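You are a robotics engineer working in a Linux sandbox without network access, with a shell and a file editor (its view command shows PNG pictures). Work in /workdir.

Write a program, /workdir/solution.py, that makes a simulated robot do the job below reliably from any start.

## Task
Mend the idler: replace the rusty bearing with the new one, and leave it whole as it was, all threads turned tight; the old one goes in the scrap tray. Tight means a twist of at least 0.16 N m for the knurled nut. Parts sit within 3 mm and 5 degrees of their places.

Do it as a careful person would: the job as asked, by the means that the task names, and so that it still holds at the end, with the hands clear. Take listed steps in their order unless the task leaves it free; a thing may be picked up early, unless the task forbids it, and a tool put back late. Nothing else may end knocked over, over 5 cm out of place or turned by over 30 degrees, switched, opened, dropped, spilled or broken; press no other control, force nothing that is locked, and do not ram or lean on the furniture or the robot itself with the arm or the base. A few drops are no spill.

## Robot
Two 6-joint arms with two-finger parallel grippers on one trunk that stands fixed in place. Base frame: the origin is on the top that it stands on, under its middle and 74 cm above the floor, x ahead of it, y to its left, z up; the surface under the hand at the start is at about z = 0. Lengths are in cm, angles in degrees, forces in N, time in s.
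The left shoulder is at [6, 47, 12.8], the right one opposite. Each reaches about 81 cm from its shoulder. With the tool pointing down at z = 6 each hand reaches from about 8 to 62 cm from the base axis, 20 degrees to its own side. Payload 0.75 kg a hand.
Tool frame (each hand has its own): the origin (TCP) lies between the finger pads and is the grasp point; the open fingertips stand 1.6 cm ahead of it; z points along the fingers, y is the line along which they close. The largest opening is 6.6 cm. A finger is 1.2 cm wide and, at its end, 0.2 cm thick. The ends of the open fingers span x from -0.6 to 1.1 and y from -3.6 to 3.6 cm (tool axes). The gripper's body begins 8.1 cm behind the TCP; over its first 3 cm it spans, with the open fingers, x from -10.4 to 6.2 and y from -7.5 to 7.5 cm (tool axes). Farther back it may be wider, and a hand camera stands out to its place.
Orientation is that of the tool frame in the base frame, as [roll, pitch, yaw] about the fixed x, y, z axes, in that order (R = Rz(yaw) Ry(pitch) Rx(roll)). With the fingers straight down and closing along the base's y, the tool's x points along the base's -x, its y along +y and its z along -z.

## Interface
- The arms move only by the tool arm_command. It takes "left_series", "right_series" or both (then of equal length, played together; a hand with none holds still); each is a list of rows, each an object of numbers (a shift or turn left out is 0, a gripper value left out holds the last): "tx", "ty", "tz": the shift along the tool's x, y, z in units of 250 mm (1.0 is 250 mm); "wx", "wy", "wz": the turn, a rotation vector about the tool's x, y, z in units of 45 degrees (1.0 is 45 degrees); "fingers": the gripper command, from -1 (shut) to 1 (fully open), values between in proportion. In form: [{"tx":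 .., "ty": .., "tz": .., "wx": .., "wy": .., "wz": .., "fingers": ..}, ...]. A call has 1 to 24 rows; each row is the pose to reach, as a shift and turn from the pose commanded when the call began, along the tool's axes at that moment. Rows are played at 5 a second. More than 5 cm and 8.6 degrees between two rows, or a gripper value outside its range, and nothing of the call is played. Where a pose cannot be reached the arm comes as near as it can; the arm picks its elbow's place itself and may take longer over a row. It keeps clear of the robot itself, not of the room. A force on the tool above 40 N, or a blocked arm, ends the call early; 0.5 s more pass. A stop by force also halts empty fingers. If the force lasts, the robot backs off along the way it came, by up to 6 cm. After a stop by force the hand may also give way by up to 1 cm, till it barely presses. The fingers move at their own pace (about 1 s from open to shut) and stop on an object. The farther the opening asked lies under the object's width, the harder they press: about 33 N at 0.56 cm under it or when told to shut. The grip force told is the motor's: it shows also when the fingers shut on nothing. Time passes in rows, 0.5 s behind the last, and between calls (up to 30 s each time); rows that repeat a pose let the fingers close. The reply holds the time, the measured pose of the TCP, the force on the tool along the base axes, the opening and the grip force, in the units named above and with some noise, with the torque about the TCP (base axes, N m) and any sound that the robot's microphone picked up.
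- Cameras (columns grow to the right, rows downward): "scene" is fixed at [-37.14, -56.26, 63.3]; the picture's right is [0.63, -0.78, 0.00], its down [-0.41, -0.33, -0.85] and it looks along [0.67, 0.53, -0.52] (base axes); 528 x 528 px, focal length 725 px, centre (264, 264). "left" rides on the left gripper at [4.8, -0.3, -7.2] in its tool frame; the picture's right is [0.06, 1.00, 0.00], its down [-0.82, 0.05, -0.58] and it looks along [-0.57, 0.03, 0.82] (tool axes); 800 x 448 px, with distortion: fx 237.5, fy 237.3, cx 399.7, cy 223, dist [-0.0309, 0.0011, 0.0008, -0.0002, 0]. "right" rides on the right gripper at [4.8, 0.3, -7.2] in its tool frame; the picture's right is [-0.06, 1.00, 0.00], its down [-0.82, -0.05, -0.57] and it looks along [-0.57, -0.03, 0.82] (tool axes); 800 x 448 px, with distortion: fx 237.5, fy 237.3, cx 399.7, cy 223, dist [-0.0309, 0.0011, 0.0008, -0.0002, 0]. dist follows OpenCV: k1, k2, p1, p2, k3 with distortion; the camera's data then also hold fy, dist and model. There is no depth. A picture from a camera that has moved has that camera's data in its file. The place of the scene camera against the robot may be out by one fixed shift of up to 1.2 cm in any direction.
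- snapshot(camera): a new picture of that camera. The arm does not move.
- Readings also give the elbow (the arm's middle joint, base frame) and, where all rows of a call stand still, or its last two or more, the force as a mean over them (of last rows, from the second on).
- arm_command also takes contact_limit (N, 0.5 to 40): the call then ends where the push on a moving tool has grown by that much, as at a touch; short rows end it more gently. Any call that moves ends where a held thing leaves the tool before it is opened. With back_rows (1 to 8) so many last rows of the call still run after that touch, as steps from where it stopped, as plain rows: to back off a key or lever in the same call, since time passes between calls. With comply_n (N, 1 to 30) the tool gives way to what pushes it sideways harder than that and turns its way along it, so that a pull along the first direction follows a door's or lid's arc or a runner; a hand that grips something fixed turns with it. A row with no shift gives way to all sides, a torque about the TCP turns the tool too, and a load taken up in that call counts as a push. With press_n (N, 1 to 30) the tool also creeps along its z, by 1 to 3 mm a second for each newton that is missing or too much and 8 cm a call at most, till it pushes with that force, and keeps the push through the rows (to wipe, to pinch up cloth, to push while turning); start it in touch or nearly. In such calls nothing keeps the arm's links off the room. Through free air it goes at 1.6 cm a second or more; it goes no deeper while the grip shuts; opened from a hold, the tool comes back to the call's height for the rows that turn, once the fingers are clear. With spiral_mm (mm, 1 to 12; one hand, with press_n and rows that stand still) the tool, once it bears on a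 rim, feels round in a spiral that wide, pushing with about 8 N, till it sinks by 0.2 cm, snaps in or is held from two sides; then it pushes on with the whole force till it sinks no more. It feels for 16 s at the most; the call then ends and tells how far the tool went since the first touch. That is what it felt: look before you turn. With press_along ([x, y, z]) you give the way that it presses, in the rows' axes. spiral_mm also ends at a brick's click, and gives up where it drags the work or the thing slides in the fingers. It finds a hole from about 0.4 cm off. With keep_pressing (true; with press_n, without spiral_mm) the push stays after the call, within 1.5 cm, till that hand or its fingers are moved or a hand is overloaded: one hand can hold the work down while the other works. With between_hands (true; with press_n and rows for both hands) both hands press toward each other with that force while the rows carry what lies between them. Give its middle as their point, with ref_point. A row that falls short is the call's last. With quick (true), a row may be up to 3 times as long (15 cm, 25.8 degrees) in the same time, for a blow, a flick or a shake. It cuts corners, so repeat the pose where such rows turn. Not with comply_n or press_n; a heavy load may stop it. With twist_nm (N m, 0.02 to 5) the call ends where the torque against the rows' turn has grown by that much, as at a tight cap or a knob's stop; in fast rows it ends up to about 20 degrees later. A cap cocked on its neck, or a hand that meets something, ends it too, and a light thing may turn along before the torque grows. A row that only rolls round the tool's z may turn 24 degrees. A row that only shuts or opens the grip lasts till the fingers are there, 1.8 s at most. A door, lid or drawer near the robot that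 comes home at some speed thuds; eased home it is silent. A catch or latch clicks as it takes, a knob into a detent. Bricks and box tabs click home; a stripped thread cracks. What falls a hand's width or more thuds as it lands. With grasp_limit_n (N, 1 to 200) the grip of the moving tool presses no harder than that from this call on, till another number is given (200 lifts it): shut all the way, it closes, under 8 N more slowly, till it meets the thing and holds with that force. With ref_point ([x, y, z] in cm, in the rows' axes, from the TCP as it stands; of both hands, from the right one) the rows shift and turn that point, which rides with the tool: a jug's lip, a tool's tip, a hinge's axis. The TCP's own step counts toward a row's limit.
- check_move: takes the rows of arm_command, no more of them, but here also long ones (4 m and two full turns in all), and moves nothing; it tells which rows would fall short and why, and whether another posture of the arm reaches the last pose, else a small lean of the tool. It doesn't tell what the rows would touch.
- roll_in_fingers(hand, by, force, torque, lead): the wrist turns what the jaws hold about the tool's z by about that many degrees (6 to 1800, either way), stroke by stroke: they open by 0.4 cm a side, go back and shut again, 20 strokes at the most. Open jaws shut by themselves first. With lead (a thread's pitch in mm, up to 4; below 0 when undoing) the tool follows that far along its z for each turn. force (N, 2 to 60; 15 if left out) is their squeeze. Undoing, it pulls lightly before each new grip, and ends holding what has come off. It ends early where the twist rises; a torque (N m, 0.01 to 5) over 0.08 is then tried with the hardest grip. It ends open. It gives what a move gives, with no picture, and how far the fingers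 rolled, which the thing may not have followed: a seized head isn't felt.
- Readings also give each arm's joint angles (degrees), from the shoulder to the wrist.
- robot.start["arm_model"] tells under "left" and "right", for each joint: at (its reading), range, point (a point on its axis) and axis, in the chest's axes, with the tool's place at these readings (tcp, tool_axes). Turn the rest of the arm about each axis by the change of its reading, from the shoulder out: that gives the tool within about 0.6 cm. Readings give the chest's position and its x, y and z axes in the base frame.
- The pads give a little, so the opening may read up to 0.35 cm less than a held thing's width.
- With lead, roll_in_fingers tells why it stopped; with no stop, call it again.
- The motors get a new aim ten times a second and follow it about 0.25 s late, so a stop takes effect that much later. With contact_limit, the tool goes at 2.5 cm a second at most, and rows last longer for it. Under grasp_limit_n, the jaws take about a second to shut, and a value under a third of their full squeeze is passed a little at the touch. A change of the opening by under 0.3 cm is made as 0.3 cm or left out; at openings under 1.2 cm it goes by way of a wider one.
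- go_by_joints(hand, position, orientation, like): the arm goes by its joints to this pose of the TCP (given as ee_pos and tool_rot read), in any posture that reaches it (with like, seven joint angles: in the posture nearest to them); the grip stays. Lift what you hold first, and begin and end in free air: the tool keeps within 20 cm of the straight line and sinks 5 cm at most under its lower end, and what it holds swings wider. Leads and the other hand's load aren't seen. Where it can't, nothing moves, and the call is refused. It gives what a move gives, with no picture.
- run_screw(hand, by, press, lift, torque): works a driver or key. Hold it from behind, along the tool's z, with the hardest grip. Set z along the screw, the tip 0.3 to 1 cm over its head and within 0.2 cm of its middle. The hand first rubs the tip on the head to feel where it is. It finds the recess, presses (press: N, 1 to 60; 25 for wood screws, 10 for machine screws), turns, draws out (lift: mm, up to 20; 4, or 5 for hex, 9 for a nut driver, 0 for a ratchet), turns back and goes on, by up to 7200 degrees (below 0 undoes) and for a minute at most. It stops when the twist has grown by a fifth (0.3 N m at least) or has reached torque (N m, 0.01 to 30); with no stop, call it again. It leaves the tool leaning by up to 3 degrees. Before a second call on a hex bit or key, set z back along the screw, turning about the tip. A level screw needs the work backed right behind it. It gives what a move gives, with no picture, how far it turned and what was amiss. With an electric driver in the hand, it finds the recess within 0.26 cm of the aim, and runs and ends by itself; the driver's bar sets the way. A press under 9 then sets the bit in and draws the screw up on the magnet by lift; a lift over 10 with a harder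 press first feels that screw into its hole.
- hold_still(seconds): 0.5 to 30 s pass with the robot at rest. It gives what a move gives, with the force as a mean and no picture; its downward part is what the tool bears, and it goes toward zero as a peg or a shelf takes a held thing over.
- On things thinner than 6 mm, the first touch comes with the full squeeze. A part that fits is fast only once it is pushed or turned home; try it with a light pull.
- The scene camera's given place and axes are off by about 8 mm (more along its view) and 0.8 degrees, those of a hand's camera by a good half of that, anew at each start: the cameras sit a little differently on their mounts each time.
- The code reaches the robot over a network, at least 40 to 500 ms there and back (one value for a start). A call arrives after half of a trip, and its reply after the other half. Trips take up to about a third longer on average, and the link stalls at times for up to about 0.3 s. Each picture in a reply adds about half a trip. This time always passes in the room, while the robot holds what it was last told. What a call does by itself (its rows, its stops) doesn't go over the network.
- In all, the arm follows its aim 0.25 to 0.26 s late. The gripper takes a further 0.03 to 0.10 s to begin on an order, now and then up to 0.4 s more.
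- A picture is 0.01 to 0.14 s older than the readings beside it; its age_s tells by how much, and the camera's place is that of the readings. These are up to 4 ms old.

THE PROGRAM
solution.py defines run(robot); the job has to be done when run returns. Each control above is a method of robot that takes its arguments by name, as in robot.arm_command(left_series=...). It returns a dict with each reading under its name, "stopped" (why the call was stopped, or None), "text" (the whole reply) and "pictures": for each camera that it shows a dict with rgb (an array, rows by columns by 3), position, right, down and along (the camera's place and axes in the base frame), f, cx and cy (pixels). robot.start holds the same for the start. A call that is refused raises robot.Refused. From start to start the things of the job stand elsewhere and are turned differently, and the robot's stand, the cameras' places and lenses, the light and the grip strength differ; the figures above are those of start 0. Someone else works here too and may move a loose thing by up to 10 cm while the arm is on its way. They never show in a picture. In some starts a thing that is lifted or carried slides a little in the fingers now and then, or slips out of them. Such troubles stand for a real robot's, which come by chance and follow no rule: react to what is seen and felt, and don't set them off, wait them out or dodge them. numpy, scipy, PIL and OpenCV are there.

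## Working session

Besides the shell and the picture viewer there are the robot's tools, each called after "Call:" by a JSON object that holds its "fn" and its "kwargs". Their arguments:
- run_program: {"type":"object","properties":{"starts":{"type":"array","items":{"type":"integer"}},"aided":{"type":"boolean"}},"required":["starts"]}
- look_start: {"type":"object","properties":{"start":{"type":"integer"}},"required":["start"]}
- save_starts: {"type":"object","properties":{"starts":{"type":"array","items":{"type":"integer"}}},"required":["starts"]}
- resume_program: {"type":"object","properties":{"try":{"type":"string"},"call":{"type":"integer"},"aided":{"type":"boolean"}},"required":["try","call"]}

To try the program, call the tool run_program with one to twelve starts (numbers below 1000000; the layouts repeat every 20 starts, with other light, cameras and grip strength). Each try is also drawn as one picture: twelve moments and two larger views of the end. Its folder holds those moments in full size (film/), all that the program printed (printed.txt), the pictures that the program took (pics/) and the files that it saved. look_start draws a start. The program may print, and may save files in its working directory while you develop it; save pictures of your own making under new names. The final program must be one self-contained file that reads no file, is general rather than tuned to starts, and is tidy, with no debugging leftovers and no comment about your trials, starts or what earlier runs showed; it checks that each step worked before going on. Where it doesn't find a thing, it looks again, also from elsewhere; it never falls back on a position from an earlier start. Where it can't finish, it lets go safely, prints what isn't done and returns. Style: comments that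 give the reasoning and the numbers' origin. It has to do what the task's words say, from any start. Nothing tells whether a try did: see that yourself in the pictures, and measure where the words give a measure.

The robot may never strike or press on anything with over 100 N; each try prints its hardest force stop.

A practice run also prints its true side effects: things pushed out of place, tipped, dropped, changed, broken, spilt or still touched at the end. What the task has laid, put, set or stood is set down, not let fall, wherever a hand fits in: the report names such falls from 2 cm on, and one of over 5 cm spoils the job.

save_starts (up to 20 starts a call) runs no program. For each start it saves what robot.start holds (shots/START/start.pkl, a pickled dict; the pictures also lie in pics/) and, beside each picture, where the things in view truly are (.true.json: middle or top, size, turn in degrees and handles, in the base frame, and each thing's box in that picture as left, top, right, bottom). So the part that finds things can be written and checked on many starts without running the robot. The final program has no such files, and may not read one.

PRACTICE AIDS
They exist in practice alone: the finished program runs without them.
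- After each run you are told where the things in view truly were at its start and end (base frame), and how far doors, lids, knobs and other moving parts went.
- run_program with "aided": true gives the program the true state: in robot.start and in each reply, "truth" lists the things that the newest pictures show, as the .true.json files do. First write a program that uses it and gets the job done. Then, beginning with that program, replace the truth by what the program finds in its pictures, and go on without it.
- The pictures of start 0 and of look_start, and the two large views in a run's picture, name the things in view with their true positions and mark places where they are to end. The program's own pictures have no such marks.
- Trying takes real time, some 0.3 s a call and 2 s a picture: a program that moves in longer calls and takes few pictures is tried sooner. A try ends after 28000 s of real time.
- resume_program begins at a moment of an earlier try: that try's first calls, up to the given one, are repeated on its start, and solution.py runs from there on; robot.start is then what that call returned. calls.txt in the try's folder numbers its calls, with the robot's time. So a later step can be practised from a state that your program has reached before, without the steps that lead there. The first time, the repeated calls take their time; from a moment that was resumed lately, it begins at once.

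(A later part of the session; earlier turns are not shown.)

```bash
cd /workdir && ls -la . dev && wc -l dev/*.py && cat dev/kin.py dev/vis.py
```

```text
.:
total 56
drwxr-xr-x  8 agent agent  4096 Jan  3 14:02 .
drwxr-xr-x 22 root  root   4096 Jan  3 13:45 ..
drwxr-xr-x  2 agent agent  4096 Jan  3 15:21 dev
drwxr-xr-x  2 agent agent  4096 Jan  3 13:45 pics
drwxr-xr-x 37 agent agent  4096 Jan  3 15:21 runs
drwxr-xr-x 22 agent agent  4096 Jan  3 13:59 shots
-rw-r--r--  1 agent agent 20872 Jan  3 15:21 solution.py
drwxr-xr-x  3 agent agent  4096 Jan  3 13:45 start0
drwxr-xr-x  2 agent agent  4096 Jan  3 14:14 tmp

dev:
total 128
drwxr-xr-x 2 agent agent 4096 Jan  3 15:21 .
drwxr-xr-x 8 agent agent 4096 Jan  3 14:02 ..
-rw-r--r-- 1 agent agent 7965 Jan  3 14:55 arm.py
-rw-r--r-- 1 agent agent  696 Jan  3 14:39 dbg.py
-rw-r--r-- 1 agent agent 1256 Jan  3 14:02 exp1.py
-rw-r--r-- 1 agent agent 1804 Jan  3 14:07 exp2.py
-rw-r--r-- 1 agent agent 1112 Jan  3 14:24 exp3.py
-rw-r--r-- 1 agent agent 1360 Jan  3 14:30 exp4.py
-rw-r--r-- 1 agent agent 1858 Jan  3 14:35 exp5.py
-rw-r--r-- 1 agent agent 3520 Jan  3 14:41 exp6.py
-rw-r--r-- 1 agent agent 4293 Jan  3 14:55 exp7.py
-rw-r--r-- 1 agent agent  917 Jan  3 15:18 exp8.py
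-rw-r--r-- 1 agent agent 2052 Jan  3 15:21 exp9.py
-rw-r--r-- 1 agent agent 2217 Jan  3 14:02 kin.py
-rw-r--r-- 1 agent agent  752 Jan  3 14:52 lm.py
-rw-r--r-- 1 agent agent  736 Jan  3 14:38 mont.py
-rw-r--r-- 1 agent agent 1097 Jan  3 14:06 t1.py
-rw-r--r-- 1 agent agent  577 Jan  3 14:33 t10.py
-rw-r--r-- 1 agent agent  716 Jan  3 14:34 t11.py
-rw-r--r-- 1 agent agent  419 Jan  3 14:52 t12.py
-rw-r--r-- 1 agent agent  454 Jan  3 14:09 t2.py
-rw-r--r-- 1 agent agent 2750 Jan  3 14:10 t3.py
-rw-r--r-- 1 agent agent 1616 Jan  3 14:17 t4.py
-rw-r--r-- 1 agent agent 1519 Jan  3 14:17 t5.py
-rw-r--r-- 1 agent agent  843 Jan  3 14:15 t6.py
-rw-r--r-- 1 agent agent 1827 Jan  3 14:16 t7.py
-rw-r--r-- 1 agent agent 1951 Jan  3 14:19 t8.py
-rw-r--r-- 1 agent agent 1312 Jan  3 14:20 t9.py
-rw-r--r-- 1 agent agent 7942 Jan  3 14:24 vis.py
  146 dev/arm.py
    8 dev/dbg.py
   27 dev/exp1.py
   35 dev/exp2.py
   21 dev/exp3.py
   27 dev/exp4.py
   27 dev/exp5.py
   54 dev/exp6.py
   67 dev/exp7.py
   16 dev/exp8.py
   34 dev/exp9.py
   44 dev/kin.py
   14 dev/lm.py
   14 dev/mont.py
   16 dev/t1.py
   12 dev/t10.py
   13 dev/t11.py
    8 dev/t12.py
    6 dev/t2.py
   52 dev/t3.py
   26 dev/t4.py
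   28 dev/t5.py
   12 dev/t6.py
   27 dev/t7.py
   32 dev/t8.py
   21 dev/t9.py
  153 dev/vis.py
  940 total
import numpy as np, time, os, pickle, sys
from scipy.spatial.transform import Rotation as Rot
def rx(a): c,s=np.cos(np.radians(a)),np.sin(np.radians(a)); return np.array([[1,0,0],[0,c,-s],[0,s,c]])
def ry(a): c,s=np.cos(np.radians(a)),np.sin(np.radians(a)); return np.array([[c,0,s],[0,1,0],[-s,0,c]])
def rz(a): c,s=np.cos(np.radians(a)),np.sin(np.radians(a)); return np.array([[c,-s,0],[s,c,0],[0,0,1]])
def T(R=None,p=(0,0,0)):
    M=np.eye(4); M[:3,3]=p
    if R is not None: M[:3,:3]=R
    return M
inv=np.linalg.inv
def rotvec(R): return Rot.from_matrix(R[:3,:3]).as_rotvec(degrees=True)
def pose(r,h): return T(Rot.from_euler('xyz',r[h+'_tool_rot'],degrees=True).as_matrix(),r[h+'_ee_pos'])
def down(yaw,tilt=0): return rz(yaw)@np.diag([1.,-1,-1])@ry(tilt)
SH={'left':np.array([6,47,12.8]),'right':np.array([6,-47,12.8])}
UP,OFF,FORE,HAND=30.585,11.227,30.0,19.98
def joints(r,h):
    q=np.array(r[h+'_joint angles'])[[0,1,3,4,5,6]]
    return q*([-1,1,1,-1,1,-1] if h=='left' else 1)
def chain(h,q):
    F=[T(rz(q[0]),SH[h])]
    F.append(F[-1]@T(ry(q[1])))
    F.append(F[-1]@T(ry(q[2]),ry(OFF)@[0,0,UP]))
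    F.append(F[-1]@T(rz(q[3])))
    F.append(F[-1]@T(ry(q[4]),[0,0,FORE]))
    F.append(F[-1]@T(rz(q[5]),[0,0,HAND]))
    return F
def fk(h,q): return chain(h,q)[-1]
def jac(h,q):
    F=chain(h,q); p=F[-1][:3,3]; J=np.zeros((6,6))
    for i,k in enumerate((2,1,1,2,1,2)):
        a=F[i][:3,k]; J[:3,i]=np.cross(a,p-F[i][:3,3])*np.pi/180; J[3:,i]=a
    return J
def ik(h,M):
    w=M[:3,3]-HAND*M[:3,2]-SH[h]
    q0=np.degrees(np.arctan2(w[1],w[0])); r=np.hypot(w[0],w[1]); d=np.linalg.norm(w)
    a=np.degrees(np.arccos(np.clip((UP**2+d*d-FORE**2)/(2*UP*d),-1,1)))
    e=180-np.degrees(np.arccos(np.clip((UP**2+FORE**2-d*d)/(2*UP*FORE),-1,1)))
    q1=np.degrees(np.arctan2(r,w[2]))-a-OFF; q2=e+OFF
    W=(rz(q0)@ry(q1+q2)).T@M[:3,:3]
    return np.array([q0,q1,q2,np.degrees(np.arctan2(W[1,2],W[0,2])),np.degrees(np.arccos(W[2,2])),np.degrees(np.arctan2(W[2,1],-W[2,0]))])
def row(A,B,**kw):
    D=inv(A)@B; w=rotvec(D)/45; t=D[:3,3]/25
    return dict(tx=t[0],ty=t[1],tz=t[2],wx=w[0],wy=w[1],wz=w[2],**kw)
def euler(M): return [float(x) for x in Rot.from_matrix(M[:3,:3]).as_euler('xyz',degrees=True)]
import cv2
from scipy.ndimage import map_coordinates, gaussian_filter1d
class Picture:
    def __init__(s,p):
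        s.rgb=p['rgb']; s.img=p['rgb'].astype(np.float32)
        U,_,Vt=np.linalg.svd(np.array([p['right'],p['down'],p['along']],float).T)
        s.told=T(U@Vt,p['position'])
        s.f=np.array([p['f'],p.get('fy',p['f'])]); s.c=np.array([p['cx'],p['cy']])
        s.dist=np.array(p.get('dist',np.zeros(5)),float)
        a=s.img[::3,::3].reshape(-1,3)+1; L=np.log(a); rg,gb=L[:,0]-L[:,1],L[:,1]-L[:,2]
        ok=(gb>.35)&(gb<1)&(rg>.05)&(rg<.45)&(a[:,0]>70)
        s.wood=np.median(a[ok],0) if ok.sum()>50 else np.array([150.,120,75])
    def tones(s,rgb):
        L=np.log((np.maximum(rgb,0)+3)/(s.wood+3)); rg,gb=L[...,0]-L[...,1],L[...,1]-L[...,2]
        return L[...,1],rg,gb
    def project(s,P):
        P=np.asarray(P,float)
        z=np.maximum(P[...,2],1e-3); x,y=P[...,0]/z,P[...,1]/z
        k1,k2,p1,p2,k3=s.dist; r2=np.minimum(x*x+y*y,6); g=1+r2*(k1+r2*(k2+r2*k3))
        return np.stack([x*g+2*p1*x*y+p2*(r2+2*x*x),y*g+p1*(r2+2*y*y)+2*p2*x*y],-1)*s.f+s.c
    def rays(s,uv):
        K=np.array([[s.f[0],0,s.c[0]],[0,s.f[1],s.c[1]],[0,0,1]])
        n=cv2.undistortPointsIter(np.asarray(uv,float).reshape(-1,1,2),K,s.dist,None,None,(3,30,1e-6))[:,0]
        return np.c_[n,np.ones(len(n))]
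    def sample(s,uv):
        uv=uv.astype(np.float32)
        return cv2.remap(s.img,uv[...,0],uv[...,1],cv2.INTER_CUBIC,borderMode=cv2.BORDER_REPLICATE)
    def inside(s,uv,m=2):
        h,w=s.rgb.shape[:2]
        return (uv[...,0]>m)&(uv[...,0]<w-1-m)&(uv[...,1]>m)&(uv[...,1]<h-1-m)
def app(M,P): return np.asarray(P,float)@M[:3,:3].T+M[:3,3]
def twist(x): return T(Rot.from_rotvec(x[3:],degrees=True).as_matrix(),x[:3])
def circle(r,z,n=48,c=(0,0)):
    a=np.arange(n)*2*np.pi/n
    return np.c_[c[0]+r*np.cos(a),c[1]+r*np.sin(a),np.full(n,z)],np.c_[-np.sin(a),np.cos(a),np.zeros(n)]
def hidden(P,C,cyls,grow=0.):
    d=C-P; out=np.zeros(len(P),bool)
    for r,z0,z1 in cyls:
        with np.errstate(all='ignore'):
            ta,tb=(z0+.01-P[:,2])/d[:,2],(z1-.01-P[:,2])/d[:,2]
        t0,t1=np.maximum(np.minimum(ta,tb),0),np.minimum(np.maximum(ta,tb),1)
        t=np.clip(-(P[:,:2]*d[:,:2]).sum(1)/np.maximum((d[:,:2]**2).sum(1),1e-9),t0,t1)
        out|=(t1>t0)&(np.linalg.norm(P[:,:2]+t[:,None]*d[:,:2],axis=1)<r+grow-.01)
    return out
def plate_edges(C,L=8,W=5.2,H=1.4,B=0.):
    P,Tn=[],[]
    for n,a,b in (((1,0),L,W),((0,1),W,L),((-1,0),L,W),((0,-1),W,L)):
        n=np.array(n,float); t=np.array([-n[1],n[0]]); s=np.arange(-b+.4,b-.39,.3)
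        z=B if C[:2]@n>a else H
        P.append(np.c_[n*a+s[:,None]*t,np.full(len(s),z)]); Tn.append(np.tile([*t,0],(len(s),1)))
    return np.vstack(P),np.vstack(Tn)
def normals(pic,M,P,Tn):
    uv=pic.project(app(M,P)); t=pic.project(app(M,P+.01*Tn))-uv
    t/=np.linalg.norm(t,axis=1)[:,None]+1e-12
    return uv,np.c_[-t[:,1],t[:,0]],t
def profiles(pic,uv,n,t,w):
    s=np.arange(-w-2,w+2.01,.5)
    pr=sum(pic.sample(uv[:,None]+s[None,:,None]*n[:,None]+k*t[:,None]) for k in (-1,0,1))/3
    return s,pr
def peak(s,g,w):
    g=g.copy(); sc=g*np.exp(-.5*(s/(1.2*w))**2); sc[:,abs(s)>w]=-1e9
    sc[:,1:-1][(g[:,1:-1]<g[:,:-2])|(g[:,1:-1]<g[:,2:])]=-1e9
    k=np.clip(sc.argmax(1),1,len(s)-2); i=np.arange(len(g))
    a,b,c=g[i,k-1],g[i,k],g[i,k+1]
    d=np.clip(.5*(a-c)/np.minimum(a-2*b+c,-1e-6),-.5,.5)
    return s[k]+.5*d,np.where(sc[i,k]>-1e8,b,0),k
def plate_search(pic,M,P,Tn,w):
    uv,n,t=normals(pic,M,P,Tn)
    s,pr=profiles(pic,uv,n,t,w+2)
    lum,rg,gb=pic.tones(gaussian_filter1d(pr,1.5,axis=1))
    g=gaussian_filter1d(pr[...,0],1.2,axis=1,order=1)*2
    ok=(np.roll(rg,6,1)<-.17)&(np.roll(rg,-5,1)>-.12)&(np.roll(gb,-5,1)>-.15)
    d,st,k=peak(s,np.where(ok,g,np.minimum(g,0)),w)
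    good=(st>3)&pic.inside(uv+d[:,None]*n,4)
    return uv+d[:,None]*n,n,good
def solve(pic,M,P,q,n,wt,scale,M0,W0,it=4):
    for _ in range(it):
        f=lambda M:((pic.project(app(M,P))-q)*n).sum(1)
        r=f(M); J=np.array([(f(M@twist(e*1e-3))-r)/1e-3 for e in np.eye(6)]).T
        w=wt/(1+(r/scale)**2); D=inv(M0)@M
        H=J.T@(J*w[:,None]); g=J.T@(w*r)+W0@np.r_[D[:3,3],rotvec(D)]
        M=M@twist(-np.linalg.solve(H+W0,g))
    return M,f(M),H
def plan_view(pic,M,z,half,cell):
    g=np.arange(-half,half+cell/2,cell); X,Y=np.meshgrid(g,g)
    Pc=app(M,np.stack([X,Y,X*0+z],-1)); uv=pic.project(Pc)
    return pic.sample(uv),pic.inside(uv,1)&(Pc[...,2]>.3*np.linalg.norm(Pc,axis=-1)),g
def coarse_plate(pic,M,half=20,yaws=range(-8,9,2),cell=.25):
    im,seen,g=plan_view(pic,M,1.4,half,cell)
    lum,rg,gb=pic.tones(cv2.GaussianBlur(im,(0,0),1))
    green=seen&(.5*gb-rg>.14)&(lum>-1.5); wood=seen&(rg>-.12)&(gb>-.15)&(lum>-.9)
    k=np.arange(-11,11.01,cell); X,Y=np.meshgrid(k,k); best=(-1e9,)
    for a in yaws:
        u,v=np.einsum('ij,ikl->jkl',rz(a)[:2,:2],[X,Y])
        inner=(abs(u)<8)&(abs(v)<5.2); rim=(abs(u)<9.2)&(abs(v)<6.4)&~inner
        f=lambda m,K:cv2.filter2D(m.astype(np.float32),-1,K.astype(np.float32),borderType=cv2.BORDER_CONSTANT)
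        S=f(green*1.-wood,inner)+f(wood*1.-green,rim)*.5
        i,j=np.unravel_index(S.argmax(),S.shape)
        if S[i,j]>best[0]: best=(S[i,j],T(rz(a),[g[j],g[i],0]))
    return M@best[1],best[0]*cell**2
HOLES=[(a*6.2,b*3.4) for a in (-1,1) for b in (-1,1)]
def hole_search(pic,M,P,Tn,w):
    uv,n,t=normals(pic,M,P,Tn)
    s,pr=profiles(pic,uv,n,t*.5,w)
    d,st,k=peak(s,gaussian_filter1d(pr[...,1],1.2,axis=1,order=1)*2,w)
    return uv+d[:,None]*n,n,(st>5)&pic.inside(uv,5)
def fit_plate(pic,M0,W0,ws,cyls,covered=lambda uv:np.zeros(len(uv),bool),start=None):
    M=M0 if start is None else start
    for w in ws:
        C=inv(M)[:3,3]
        P,Tn=plate_edges(C); v=~hidden(P,C,cyls,.25)&~covered(pic.project(app(M,P)))&pic.inside(pic.project(app(M,P)),4); P,Tn=P[v],Tn[v]
        if len(P)<15: return M,np.zeros((6,6)),0,0
        q,n,good=plate_search(pic,M,P,Tn,w); due=len(P); k=good.sum()
        P,q,n=P[good],q[good],n[good]; wt=np.ones(len(P))
        if w<=3:
            for c in HOLES:
                Ph,Th=circle(.44,1.4,12,c)
                if hidden(Ph,C,cyls,.15).any() or covered(pic.project(app(M,Ph))).any(): continue
                qh,nh,g=hole_search(pic,M,Ph,Th,1.5)
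                if g.all(): P,q,n,wt=np.r_[P,Ph],np.r_[q,qh],np.r_[n,nh],np.r_[wt,np.full(12,.6)]
        M,r,H=solve(pic,M,P,q,n,wt/max(w/4,.6)**2,max(w/6,.3),M0,W0)
    pic.pts=q
    hit=(abs(r[:k])<.6).sum()
    return M,H,hit,hit/due
FINGER=np.array([[1.37,1.64,-1.44],[.89,.01,1.56],[-.11,-.01,1.40],[-1.21,.30,-1.48]])
def finger_edges(opening):
    P,Tn=[],[]
    for sg in (-1,1):
        V=(FINGER+[0,opening/2,0])*[1,sg,1]
        for k,(a,b,n) in enumerate(((.35,.92,16),(.2,.8,8),(.08,.8,16))):
            d=V[k+1]-V[k]
            P.append(V[k]+np.linspace(a,b,n)[:,None]*d); Tn.append(np.tile(d/np.linalg.norm(d)*sg,(n,1)))
    return np.vstack(P),np.vstack(Tn)
def fit_fingers(pic,mount,opening):
    """mount: camera in tool. returns corrected mount"""
    P,Tn=finger_edges(opening); M=inv(mount)
    g=np.arange(-1.5,1.51,.15); best=None
    S=np.array(np.meshgrid(g,g,g[::2])).reshape(3,-1).T
    uv,n,t=normals(pic,M,P,Tn)
    U=pic.project(app(M,P)[None]+S[:,None])
    a,b=pic.sample(U+3*n)[...,0],pic.sample(U-3*n)[...,0]
    sc=np.clip((a-b)/(a+b+20),-.25,.25).mean(1)
    M=T(None,S[sc.argmax()])@M
    for w in (5,3,2):
        uv,n,t=normals(pic,M,P,Tn); s,pr=profiles(pic,uv,n,t,w+1)
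        d,st,k=peak(s,gaussian_filter1d(pr[...,0],1.2,axis=1,order=1)*2,w); ok=st>4
        q=uv+d[:,None]*n
        for _ in range(3):
            f=lambda M:((pic.project(app(M,P))-q)*n).sum(1)[ok]
            r=f(M); J=np.array([(f(M@T(None,e*1e-3))-r)/1e-3 for e in np.eye(3)]).T
            wt=1/(1+(r/max(w/6,.4))**2)
            M=M@T(None,-np.linalg.solve(J.T@(J*wt[:,None])+1e-3*np.eye(3),J.T@(wt*r)))
    return inv(M),(abs(f(M))<.7).sum()/len(P),np.median(abs(f(M)))
```

```bash
cd /workdir && cat dev/arm.py dev/dbg.py
```

```text
TIPX,TIPZ=.38,1.5
def between(A,B,k):
    D=inv(A)@B; return A@twist(np.r_[D[:3,3],rotvec(D)]*k)
def shifted(M,d): return T(None,d)@M
def gap(A,B): D=inv(A)@B; return np.r_[D[:3,3],rotvec(D)]
class Arm:
    def __init__(s,robot,side,start):
        s.robot,s.side=robot,side
        s.r=start; s.q=ik(side,pose(start,side))
        s.way=np.array([0,1,1,0,0,0.]); s.resync()
        s.mount=inv(pose(start,side))@Picture(start['pictures'][side]).told
        s.x=np.zeros(19); s.x[9]=.15
        s.P=np.diag(np.r_[1,.5,.5,2.2,2.2,2.2,.35,.35,.1,.15,s.DEV,0,0,0]**2)
        s.B=None; s.seen_at=None; s.cyls=[(4.4,3.9,5.2),(3.6,5,6.5),(2.75,6,7.8),(1.65,7,11.6)]
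    DEV=np.array([.1,.1,.1,.15,.15,.15])
    opening=property(lambda s:s.r[s.side+'_opening'])
    force=property(lambda s:np.array(s.r.get(s.side+'_mean force',s.r[s.side+'_force'])))
    @staticmethod
    def lag(q,way):
        up=np.array([-.16,-1.4-1.6*np.sin(np.radians(q[1]+OFF)),-.85,-.17,-.25,-.22]); dn=np.array([.16,-.12,.08,.17,.25,.22])
        return (up+dn)/2+way*(dn-up)/2
    def tool(s,q=None,x=None):
        q=s.q if q is None else q; x=s.x if x is None else x
        M=fk(s.side,q+x[:6])@T(None,[TIPX,0,TIPZ+x[9]])
        return T(twist(x[10:16])[:3,:3]@M[:3,:3],M[:3,3]+x[10:13])
    def lens(s,x=None):
        x=s.x if x is None else x
        return twist(np.r_[0,0,0,x[6:9]])@T(None,[-TIPX,0,-TIPZ])@s.mount
    def cam(s,x=None): return s.tool(None,x)@s.lens(x)
    def bracket(s,x=None):
        x=s.x if x is None else x
        return s.B@T(rz(x[18]),[x[16],x[17],0])
    def joints_for(s,M):
        x=s.x; M=T(twist(x[10:16])[:3,:3].T@M[:3,:3],M[:3,3]-x[10:13])
        return ik(s.side,M@T(None,[-TIPX,0,-TIPZ-x[9]]))-x[:6]
    def take(s,r):
        s.r=r; s.q=ik(s.side,pose(r,s.side))
    def resync(s):
        s.qc=s.q+s.lag(s.q,s.way)
    def send(s,qcs,fingers=None,**kw):
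        f={} if fingers is None else dict(fingers=float(np.clip(fingers/3.3-1,-1,1)))
        while qcs:
            part,qcs=qcs[:24],qcs[24:]; A=fk(s.side,s.qc)
            s.take(s.robot.arm_command(**{s.side+'_series':[row(A,fk(s.side,q),**f) for q in part]},**kw)); s.qc=part[-1]
            if s.r['stopped']: break
        if s.r['stopped'] or 'press_n' in kw or 'comply_n' in kw or abs(s.qc-s.q).max()>6: s.resync()
        return s.r['stopped']
    def play(s,qs,hold=1,dead=.02,free=True,**kw):
        """qs: joint readings to pass through"""
        qcs=[]; last=s.q; qc=s.qc; moved=np.zeros(6)
        for q in qs:
            d=q-last; go=abs(d)>dead
            new=np.where(go,np.sign(d),s.way); moved=np.where(new==s.way,moved,0)+abs(d)*go; s.way=new
            qc=np.where(go,q+s.lag(q,s.way),qc); last=np.where(go,q,last)
            qc[2]=max(qc[2],OFF+6); qcs.append(qc)
        stop=s.send(qcs+[qc]*hold,**kw)
        if free and not stop:
            miss=s.q+s.lag(s.q,s.way)-s.qc
            s.qc=s.qc+np.where(moved>.3,miss*np.where(abs(miss)>.5,.8,.3),0)
            s.qc=np.clip(s.qc,s.q+s.lag(s.q,-1)-.5,s.q+s.lag(s.q,1)+.5)
        return stop
    def move(s,goal,step=2.,turn=6.,**kw):
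        A=s.tool(); g=gap(A,goal)
        n=int(max(1,np.ceil(np.linalg.norm(g[:3])/step),np.ceil(np.linalg.norm(g[3:])/turn)))
        ks=np.arange(1,n+1)/n
        if n>2: ks=np.r_[ks[:-1],1-.45/n,1-.15/n,1]
        return s.play([s.joints_for(between(A,goal,k)) for k in ks],**kw)
    def settle(s,goal,tol=.06,ang=.7,tries=6,ztol=.15):
        for i in range(tries):
            e=gap(s.tool(),goal)
            if np.hypot(*e[:2])<tol and abs(e[2])<ztol and np.linalg.norm(e[3:5])<ang: break
            s.nudge(goal,ztol)
        s.tries=i
        return gap(s.tool(),goal)
    def nudge(s,goal,ztol=.15,**kw):
        J=jac(s.side,s.q); W=np.array([1,1,.06/ztol,.08,.08,.03]); A=s.tool()
        e=np.r_[goal[:3,3]-A[:3,3],rotvec(goal@inv(A))]*W; J=J*W[:,None]; best=None
        for m in range(1,64):
            k=np.array([m>>j&1 for j in range(6)],bool); d=np.zeros(6)
            d[k]=np.linalg.solve(J[:,k].T@J[:,k]+3e-4*np.eye(k.sum()),J[:,k].T@e)
            sd=np.where(np.sign(d)==s.way,1,1.5)*np.array([.06,.09,.1,.07,.12,.1])*k
            c=((J@d-e)**2).sum()+((J*sd)**2).sum()
            if best is None or c<best[0]: best=(c,d)
        d=best[1]; way=np.where(d!=0,np.sign(d),s.way)
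        qc=s.qc+.85*d+.9*(s.lag(s.q,way)-s.lag(s.q,s.way)); s.way=way
        s.send([s.qc+.7*(qc-s.qc),qc,qc],**kw)
    def jaws(s,width,rows=2,**kw):
        s.take(s.robot.arm_command(**{s.side+'_series':[dict(fingers=float(np.clip(width/3.3-1,-1,1)))]*rows},**kw))
    def snap(s):
        p=s.robot.snapshot(camera=s.side)['pictures'][s.side]; s.raw=p
        return Picture(p)
    def covered(s,pic):
        """mask test for the fingers"""
        mask=np.zeros(pic.rgb.shape[:2],np.uint8)
        for sg in (-1,1):
            V=np.vstack([[1.9,3.3,-4.3],FINGER,[-2.1,.5,-4.]]); V=(V+[0,s.opening/2,0])*[1,sg,1]
            uv=pic.project(app(inv(s.mount),V)); x=400+sg*900
            cv2.fillPoly(mask,[np.int32(np.r_[uv,[[uv[-1,0],600],[x,600],[x,uv[0,1]]]])],1)
        mask=cv2.dilate(mask,np.ones((7,7),np.uint8))
        return lambda uv:mask[np.clip(uv[:,1].astype(int),0,mask.shape[0]-1),np.clip(uv[:,0].astype(int),0,mask.shape[1]-1)]>0
    def set_bracket(s,B):
        s.B=B; s.x[16:]=0; s.P[16:]=0; s.P[:,16:]=0; s.P[16:,16:]=np.diag([2,2,6.])**2
    def locate(s,pic=None,coarse=False,extra=(),moved=0.):
        pic=pic or s.snap()
        if s.seen_at is not None:
            g=gap(s.seen_at,s.tool()); k=np.exp(-.03-np.linalg.norm(g*[1,1,1,.2,.2,.2])/25)
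            F=np.r_[np.ones(10),np.full(6,k),np.ones(3)]
            s.x*=F; s.P=s.P*np.outer(F,F); s.P[10:16,10:16]+=np.diag(s.DEV**2)*(1-k*k)
        s.seen_at=s.tool(); s.P[16:,16:]+=np.diag([moved,moved,8*moved])**2
        f=lambda x:inv(s.cam(x))@s.bracket(x)
        M0=f(s.x); J=np.array([gap(M0,f(s.x+e*1e-3))/1e-3 for e in np.eye(19)]).T
        S=J@s.P@J.T; cov=s.covered(pic); start=None
        if coarse: start,_=coarse_plate(pic,M0,14,range(-20,21,2))
        M,H,hit,share=fit_plate(pic,M0,inv(S),(10,6,3,2) if coarse else (6,3,2),list(s.cyls)+list(extra),cov,start)
        e=gap(M0,M); ok=hit>=25 and share>.6
        if ok:
            K=s.P@J.T@inv(S); x=s.x+K@e
            for _ in range(2): x=x+K@gap(f(x),M)
            before=inv(s.bracket())@s.tool()
            s.x=x; s.P=s.P-K@(S-inv(inv(S)+H))@K.T
            s.shift=gap(before,inv(s.bracket())@s.tool())
        if not ok or np.abs(s.shift[:3]).max()>.1: print('  locate',s.side,ok,hit,round(share,2),'shift',s.shift if ok else None)
        if not ok and not coarse: return s.locate(pic,True,extra,1.)
        return pic if ok else None
    def calibrate_fingers(s,pic):
        m,share,_=fit_fingers(pic,s.mount,s.opening)
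        if share>.72: s.mount=m
        print('  fingers',s.side,round(share,2),m[:3,3])
        return share>.72
    def roll(s,by,lift=0.,fingers=None,step=20.,hold=1,about=0.,**kw):
        by=np.clip(s.q[5]+by,-166,166)-s.q[5]
        n=int(max(1,np.ceil(abs(by)/step))); f={} if fingers is None else dict(fingers=float(np.clip(fingers/3.3-1,-1,1)))
        ks=list(np.arange(1,n+1)/n)+[1.]*hold; q5=s.q[5]
        s.take(s.robot.arm_command(**{s.side+'_series':[dict(wz=by*k/45,tz=-lift*k/25,**f) for k in ks]},ref_point=[about,0,0],**kw)); s.way[5]=np.sign(by)
        if s.r['stopped']: s.resync()
        else: s.qc=ik(s.side,fk(s.side,s.qc)@T(rz(by),[about,0,-lift])@T(None,[-about,0,0]))
        return s.q[5]-q5
    def lower(s,goal,step=.15,slack=.22,verbose=False):
        """down to goal in steps, until something bears"""
        z=s.tool()[2,3]; base=None
        while z>goal[2,3]+.01:
            z=max(z-step,goal[2,3]); G=shifted(goal,[0,0,z-goal[2,3]])
            s.play([s.joints_for(G)],free=False); f=s.force[2]
            if verbose: say(s,'   lower %.2f'%z)
            if s.tool()[2,3]>z+slack or s.r['stopped']: return True
        return False
np.set_printoptions(precision=2,suppress=True,linewidth=200)
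def tru(r,names=None):
    for t in r.get('truth',[]):
        if 'centre' in t and (names is None or any(n in t['name'] for n in names)): print('    true',t['name'],t['centre'],'yaw',t['yaw'],'tilt',t['tilt'],t['foot_top_z'])
def say(a,tag,text=False):
    r=a.r; h=a.side
    print(tag,'t',r['t'],'tip',(T(None,-a.bracket()[:3,3])@a.tool())[:3,3],'tilt',a.tool()[:2,2]*57.3,'open',a.opening,'grip',r[h+'_grasp_force'],'F',a.force,'M',r[h+'_wrist_torque'],'stop',r['stopped'])
    if text: print('   |'+'\n   |'.join(l for l in r['text'].split('\n') if not l.startswith(('left_','right_','chest','t:','right joints','left joints'))))
```

```bash
cd /workdir && cat dev/exp7.py dev/exp8.py dev/exp9.py dev/lm.py
```

```text
def run(robot):
    TR={t['name']:t for t in robot.start['truth']}; b=TR['idler bracket']; c=np.array([*b['centre'][:2],0])
    arms={h:Arm(robot,h,robot.start) for h in SH}; log=[]
    h=min(SH,key=lambda h:np.linalg.norm(c-SH[h])); a=arms[h]; o=arms['left' if h=='right' else 'right']
    az=np.degrees(np.arctan2(*(c-SH[h])[1::-1]))+180
    a.set_bracket(T(rz(b['yaw']),c))
    def look(tag,loc=True,m=None,moved=.05):
        m=m or a
        r=robot.snapshot(camera=m.side); m.raw=r['pictures'][m.side]; pic=Picture(m.raw)
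        if loc: m.locate(pic,moved=moved)
        log.append(dict(tag=tag,p=m.raw,cam=m.cam(),tool=m.tool(),B=a.bracket(),open=m.opening,truth=r.get('truth'),mount=m.mount)); pickle.dump(log,open('log.pkl','wb'))
        return r
    for i,(d,dy,tl) in enumerate((((5,0,26),0,0),((3,4,19),25,0),((3,-4,19),-25,0),((0,0,14),0,0))):
        c=a.bracket()[:3,3]
        a.move(T(down(az+dy,tl),c+rz(az)@d),3); pic=a.snap()
        if i<2: a.calibrate_fingers(pic)
        a.locate(pic,coarse=i<1)
    at=lambda z,x=0,yaw=az:T(down(yaw),a.bracket()[:3,3]+[0,0,z])@T(None,[x,0,0])
    here=lambda z,x=0:at(z,x,np.degrees(np.arctan2(a.tool()[1,0],a.tool()[0,0])))
    wind=lambda q5:a.roll(q5-a.q[5])
    a.move(at(12.5),1,fingers=4); a.settle(at(12.5)); look('above nut')
    a.move(at(10.5),.4); a.settle(at(10.45),.08,1.,3); look('at nut'); a.jaws(0,3,grasp_limit_n=200); say(a,'shut'); look('shut nut')
    a.roll(-45,step=3); say(a,'broken'); a.jaws(4,2); tru(look('broken'),['nut','brack'])
    for i in range(10):
        a.settle(here(10.5,TIPX-.05),.08,1.,3,.2); wind(165); look('wound'); a.settle(here(10.5,TIPX-.05),.08,1.,3,.2); say(a,'wound')
        a.jaws(0,3,grasp_limit_n=18); say(a,'shut')
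        a.roll(-330); say(a,'rolled'); z1=a.tool()[2,3]
        if a.opening<2: return
        tru(look('rolled'),['nut','brack'])
        if i>4:
            A=a.tool()
            for k in range(1,5):
                a.play([a.joints_for(shifted(A,[0,0,.1*k]))],free=False); say(a,'   pull %d'%k)
            tru(look('pulled'),['nut','brack'])
            if a.tool()[2,3]-z1>.3: break
            a.move(A,free=False)
        a.jaws(4,2)
    a.move(here(12,TIPX),.4);  a.move(here(14,TIPX),1); wind(0); look('nut held')
    sg=1 if h=='left' else -1
    def park(xy,z,name):
        P=lambda z:T(down(az),[*xy,z]); A=a.tool(); top=max(A[2,3],z+3)
        print(a.move(P(top),2),a.move(P(z+1.5),1.5)); look(name+' over table',0)
        a.move(P(z+.6),.4); a.lower(P(z-1),verbose=True)
        a.jaws(a.opening+1,3); a.move(shifted(a.tool(),[0,0,3]),1); tru(look(name+' parked',0),[name,'washer'] if name=='pulley' else [name])
        a.move(P(z+7),2); look(name+' from above',0); a.move(P(14),3)
    park((8,sg*20),.1,'nut')
    for name,z,w,xy,zp in (('pulley',8.,3.3,(16,sg*26) if h=='left' else (6,-30),4.1),('rusty',2.95,3.0,(0,sg*22),.15)):
        a.move(at(14),3,fingers=w+1.2); look('before '+name); a.move(at(z+3),1); look('near '+name); a.move(at(z),.5); a.settle(at(z),.08,ztol=.1); look('at '+name); say(a,'at '+name)
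        a.jaws(0,3,grasp_limit_n=30); say(a,'shut'); look('shut '+name)
        top=z+(12-{'pulley':3.9,'rusty':2.8}[name])
        a.move(at(z+.5),.25,free=False); say(a,'lift')
        for zz in np.linspace(z,top,5)[1:]: a.move(at(zz),.4,free=False); say(a,'lifted')
        a.cyls={'pulley':[(2.3,1,4),(.6,1,11)],'rusty':[(2.3,1,3),(.6,1,11)]}[name]
        tru(look(name+' held'),['washer','bush','pulley','rusty','brack'])
        if name=='pulley':
            a.move(T(down(az),[20,sg*5,28]),2); p=a.tool()[:3,3]-[0,0,4]
            for d in ((0,-sg*17,-5),(0,-sg*12,-12)):
                v=-np.array(d)/np.linalg.norm(d); x=np.cross([1,0,0],v)*-sg
                R=np.c_[x,np.cross(v,x),v]@ry(20)
                try:
                    G=T(R,p+d); print(robot.go_by_joints(hand=o.side,position=list(G[:3,3]),orientation=euler(G))['stopped']); look('under',0,o)
                except robot.Refused as e: print(e)
            G=T(down(180),[30,-sg*47,28]); robot.go_by_joints(hand=o.side,position=list(G[:3,3]),orientation=euler(G))
        park(xy,zp,name)
    a.jaws(6.6)
    for d,tl in (((0,0,14),0),((3,0,12),0),((4,0,7),0),((4,0,3),0)):
        a.move(T(down(az,tl),a.bracket()[:3,3]+rz(az)@d),2); look('bare')
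def run(robot):
    h='left'; a=Arm.__new__(Arm); a.robot,a.side=robot,h; a.take(robot.start); a.x=np.zeros(19); a.way=np.array([0,-1,-1,0,0,0.]); a.resync()
    A=a.tool(); a.B=T(None,A[:3,3])
    a.jaws(0,3,grasp_limit_n=30); say(a,'shut'); A=a.tool()
    def twisting(z0,z1):
        qcs=[]; W=[20,40,20,0,-20,-40,-20,0]*2+[20,20,0,0]
        for i,w in enumerate(W):
            q=a.joints_for(A@T(None,[0,0,-(z0+(z1-z0)*min(1,(i+1)/18))])); qcs.append(q+a.lag(q,a.way)+extra+[0,0,0,0,0,w])
        a.send(qcs,quick=True); return q
    extra=np.zeros(6); z=0
    for k in range(8):
        q=twisting(z,z+1.2); z+=1.2; say(a,'up %.1f'%z); extra+=.6*(q-a.q)*[1,1,1,1,1,0]; print('   extra',extra)
        tru(robot.snapshot(camera='left'),['rusty'])
        if a.opening<2.5: break
        if k==2:
            a.jaws(4,6); say(a,'opened'); tru(robot.snapshot(camera='left'),['rusty']); a.jaws(0,3); say(a,'shut')
def heading(a,p): return np.degrees(np.arctan2(*(SH[a.side]-p)[1::-1]))
def view(a,p,back,height,swing=0):
    """tool pose whose camera sees p in the clear upper half"""
    while True:
        az=heading(a,p)+swing
        R=down(az,-max(0,np.degrees(np.arctan2(back,height))-18))
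        G=T(R,p+rz(az)@[back,0,height]-R@a.lens()[:3,3])
        if np.linalg.norm(G[:3,3]-(HAND+TIPZ)*G[:3,2]-SH[a.side])<56: return G
        back+=1
def run(robot):
    TR={t['name']:t for t in robot.start['truth']}
    arms={h:Arm(robot,h,robot.start) for h in SH}; log=[]
    def look(m,tag,loc=True,coarse=False,cal=False):
        r=robot.snapshot(camera=m.side); m.raw=r['pictures'][m.side]; pic=Picture(m.raw)
        if cal: m.calibrate_fingers(pic)
        if loc: m.locate(pic,coarse)
        for t in r['truth']: TR[t['name']]=t
        log.append(dict(tag=tag,h=m.side,p=m.raw,q=m.q,x=m.x.copy(),cam=m.cam(),tool=m.tool(),B=m.B if m.B is None else m.bracket(),open=m.opening,truth=r.get('truth'),mount=m.mount))
    for h,a in arms.items():
        sg=np.sign(SH[h][1])
        a.move(T(down(180,-5),[17,sg*26,32]),3); look(a,'survey',0,cal=True)
        a.move(T(down(180,-15),[27,sg*30,32]),3); look(a,'survey',0,cal=True)
    r=robot.snapshot(camera='scene'); log.append(dict(tag='scene',p=r['pictures']['scene'],truth=r['truth']))
    b=TR['idler bracket']; c=np.array([*b['centre'][:2],0])
    for h,a in arms.items():
        a.set_bracket(T(rz(b['yaw']),c))
        for i,v in enumerate(((9,32,0),(9,26,40),(9,26,-40))):
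            a.move(view(a,a.bracket()[:3,3],*v),3); look(a,'bracket',1,i==0)
        print(h,a.x,'bracket err',a.bracket()[:3,3]-c)
        p=np.array(TR['new bearing' if h=='left' else 'scrap tray']['centre'])*[1,1,0]+a.bracket()[:3,3]-c
        for v in ((6,26,0),(5,18,0),(5,14,60),(5,14,-60))[:4 if h=='left' else 2]:
            a.move(view(a,p,*v),3); look(a,'new' if h=='left' else 'tray',0)
        a.move(shifted(a.tool(),[0,0,12]),3); a.move(T(down(180),[28,SH[h][1],28]),3)
    pickle.dump(log,open('log.pkl','wb'))
import sys,cv2,numpy as np,pickle
# usage: lm.py log out scale cols x0,y0,x1,y1 idx...
L=pickle.load(open(sys.argv[1],'rb'))
if len(sys.argv)==2: print([(i,l['tag']) for i,l in enumerate(L)]); sys.exit()
out,sc,cols,box=sys.argv[2],float(sys.argv[3]),int(sys.argv[4]),sys.argv[5]
ims=[]
for i in map(int,sys.argv[6:]):
    im=L[i]['p']['rgb'][...,::-1].copy()
    if box!='-':
        x0,y0,x1,y1=map(int,box.split(',')); im=im[y0:y1,x0:x1]
    im=cv2.resize(im,None,fx=sc,fy=sc,interpolation=cv2.INTER_CUBIC if sc>=1 else cv2.INTER_AREA)
    cv2.putText(im,f"{i} {L[i]['tag']}",(3,14),0,.45,(0,255,255),1); ims.append(im)
while len(ims)%cols: ims.append(ims[0]*0)
cv2.imwrite(out,np.vstack([np.hstack(ims[i:i+cols]) for i in range(0,len(ims),cols)]))
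```

View /workdir/start0/pics/000_scene.png

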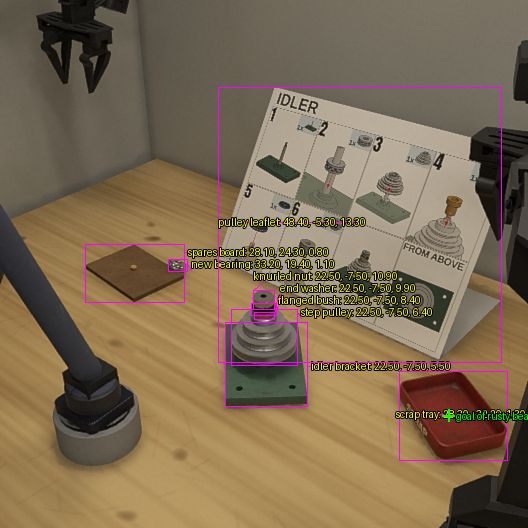

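```bash
cd /workdir && python3 dev/lm.py runs/016_start0/log.pkl && python3 dev/lm.py runs/016_start0/log.pkl tmp/a.png 0.6 3 - 0 1 2 3 5 6 7 8 9 10 11 12 13 14 15 16 && python3 dev/lm.py runs/011_start1/log.pkl; ls runs
```

```text
[(0, 'survey'), (1, 'survey'), (2, 'survey'), (3, 'survey'), (4, 'scene'), (5, 'bracket'), (6, 'bracket'), (7, 'bracket'), (8, 'new'), (9, 'new'), (10, 'new'), (11, 'new'), (12, 'bracket'), (13, 'bracket'), (14, 'bracket'), (15, 'tray'), (16, 'tray')]
[(0, 'above nut'), (1, 'at nut'), (2, 'shut nut'), (3, 'broken'), (4, 'wound'), (5, 'rolled'), (6, 'wound'), (7, 'rolled'), (8, 'wound'), (9, 'rolled'), (10, 'wound'), (11, 'rolled'), (12, 'wound'), (13, 'rolled'), (14, 'wound'), (15, 'rolled'), (16, 'pulled'), (17, 'wound'), (18, 'rolled'), (19, 'pulled'), (20, 'nut held'), (21, 'nut over table'), (22, 'nut parked'), (23, 'nut from above'), (24, 'before pulley'), (25, 'near pulley'), (26, 'at pulley'), (27, 'shut pulley'), (28, 'pulley held'), (29, 'under'), (30, 'pulley over table'), (31, 'pulley parked'), (32, 'pulley from above'), (33, 'before rusty'), (34, 'near rusty'), (35, 'at rusty'), (36, 'shut rusty'), (37, 'rusty held'), (38, 'rusty over table'), (39, 'rusty parked'), (40, 'rusty from above'), (41, 'bare'), (42, 'bare'), (43, 'bare'), (44, 'bare')]
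002_start0
003_start0
003_start8
004_start1
004_start10
004_start11
004_start12
004_start15
004_start18
004_start3
004_start6
005_start0
005_start5
006_start0
007_start0
008_start0
009_start0
010_start0
011_start1
012_start1
013_start1
014_start1
015_start1
016_start0
016_start10
016_start13
016_start14
016_start16
016_start17
016_start18
016_start19
016_start2
016_start5
016_start7
016_start9
```

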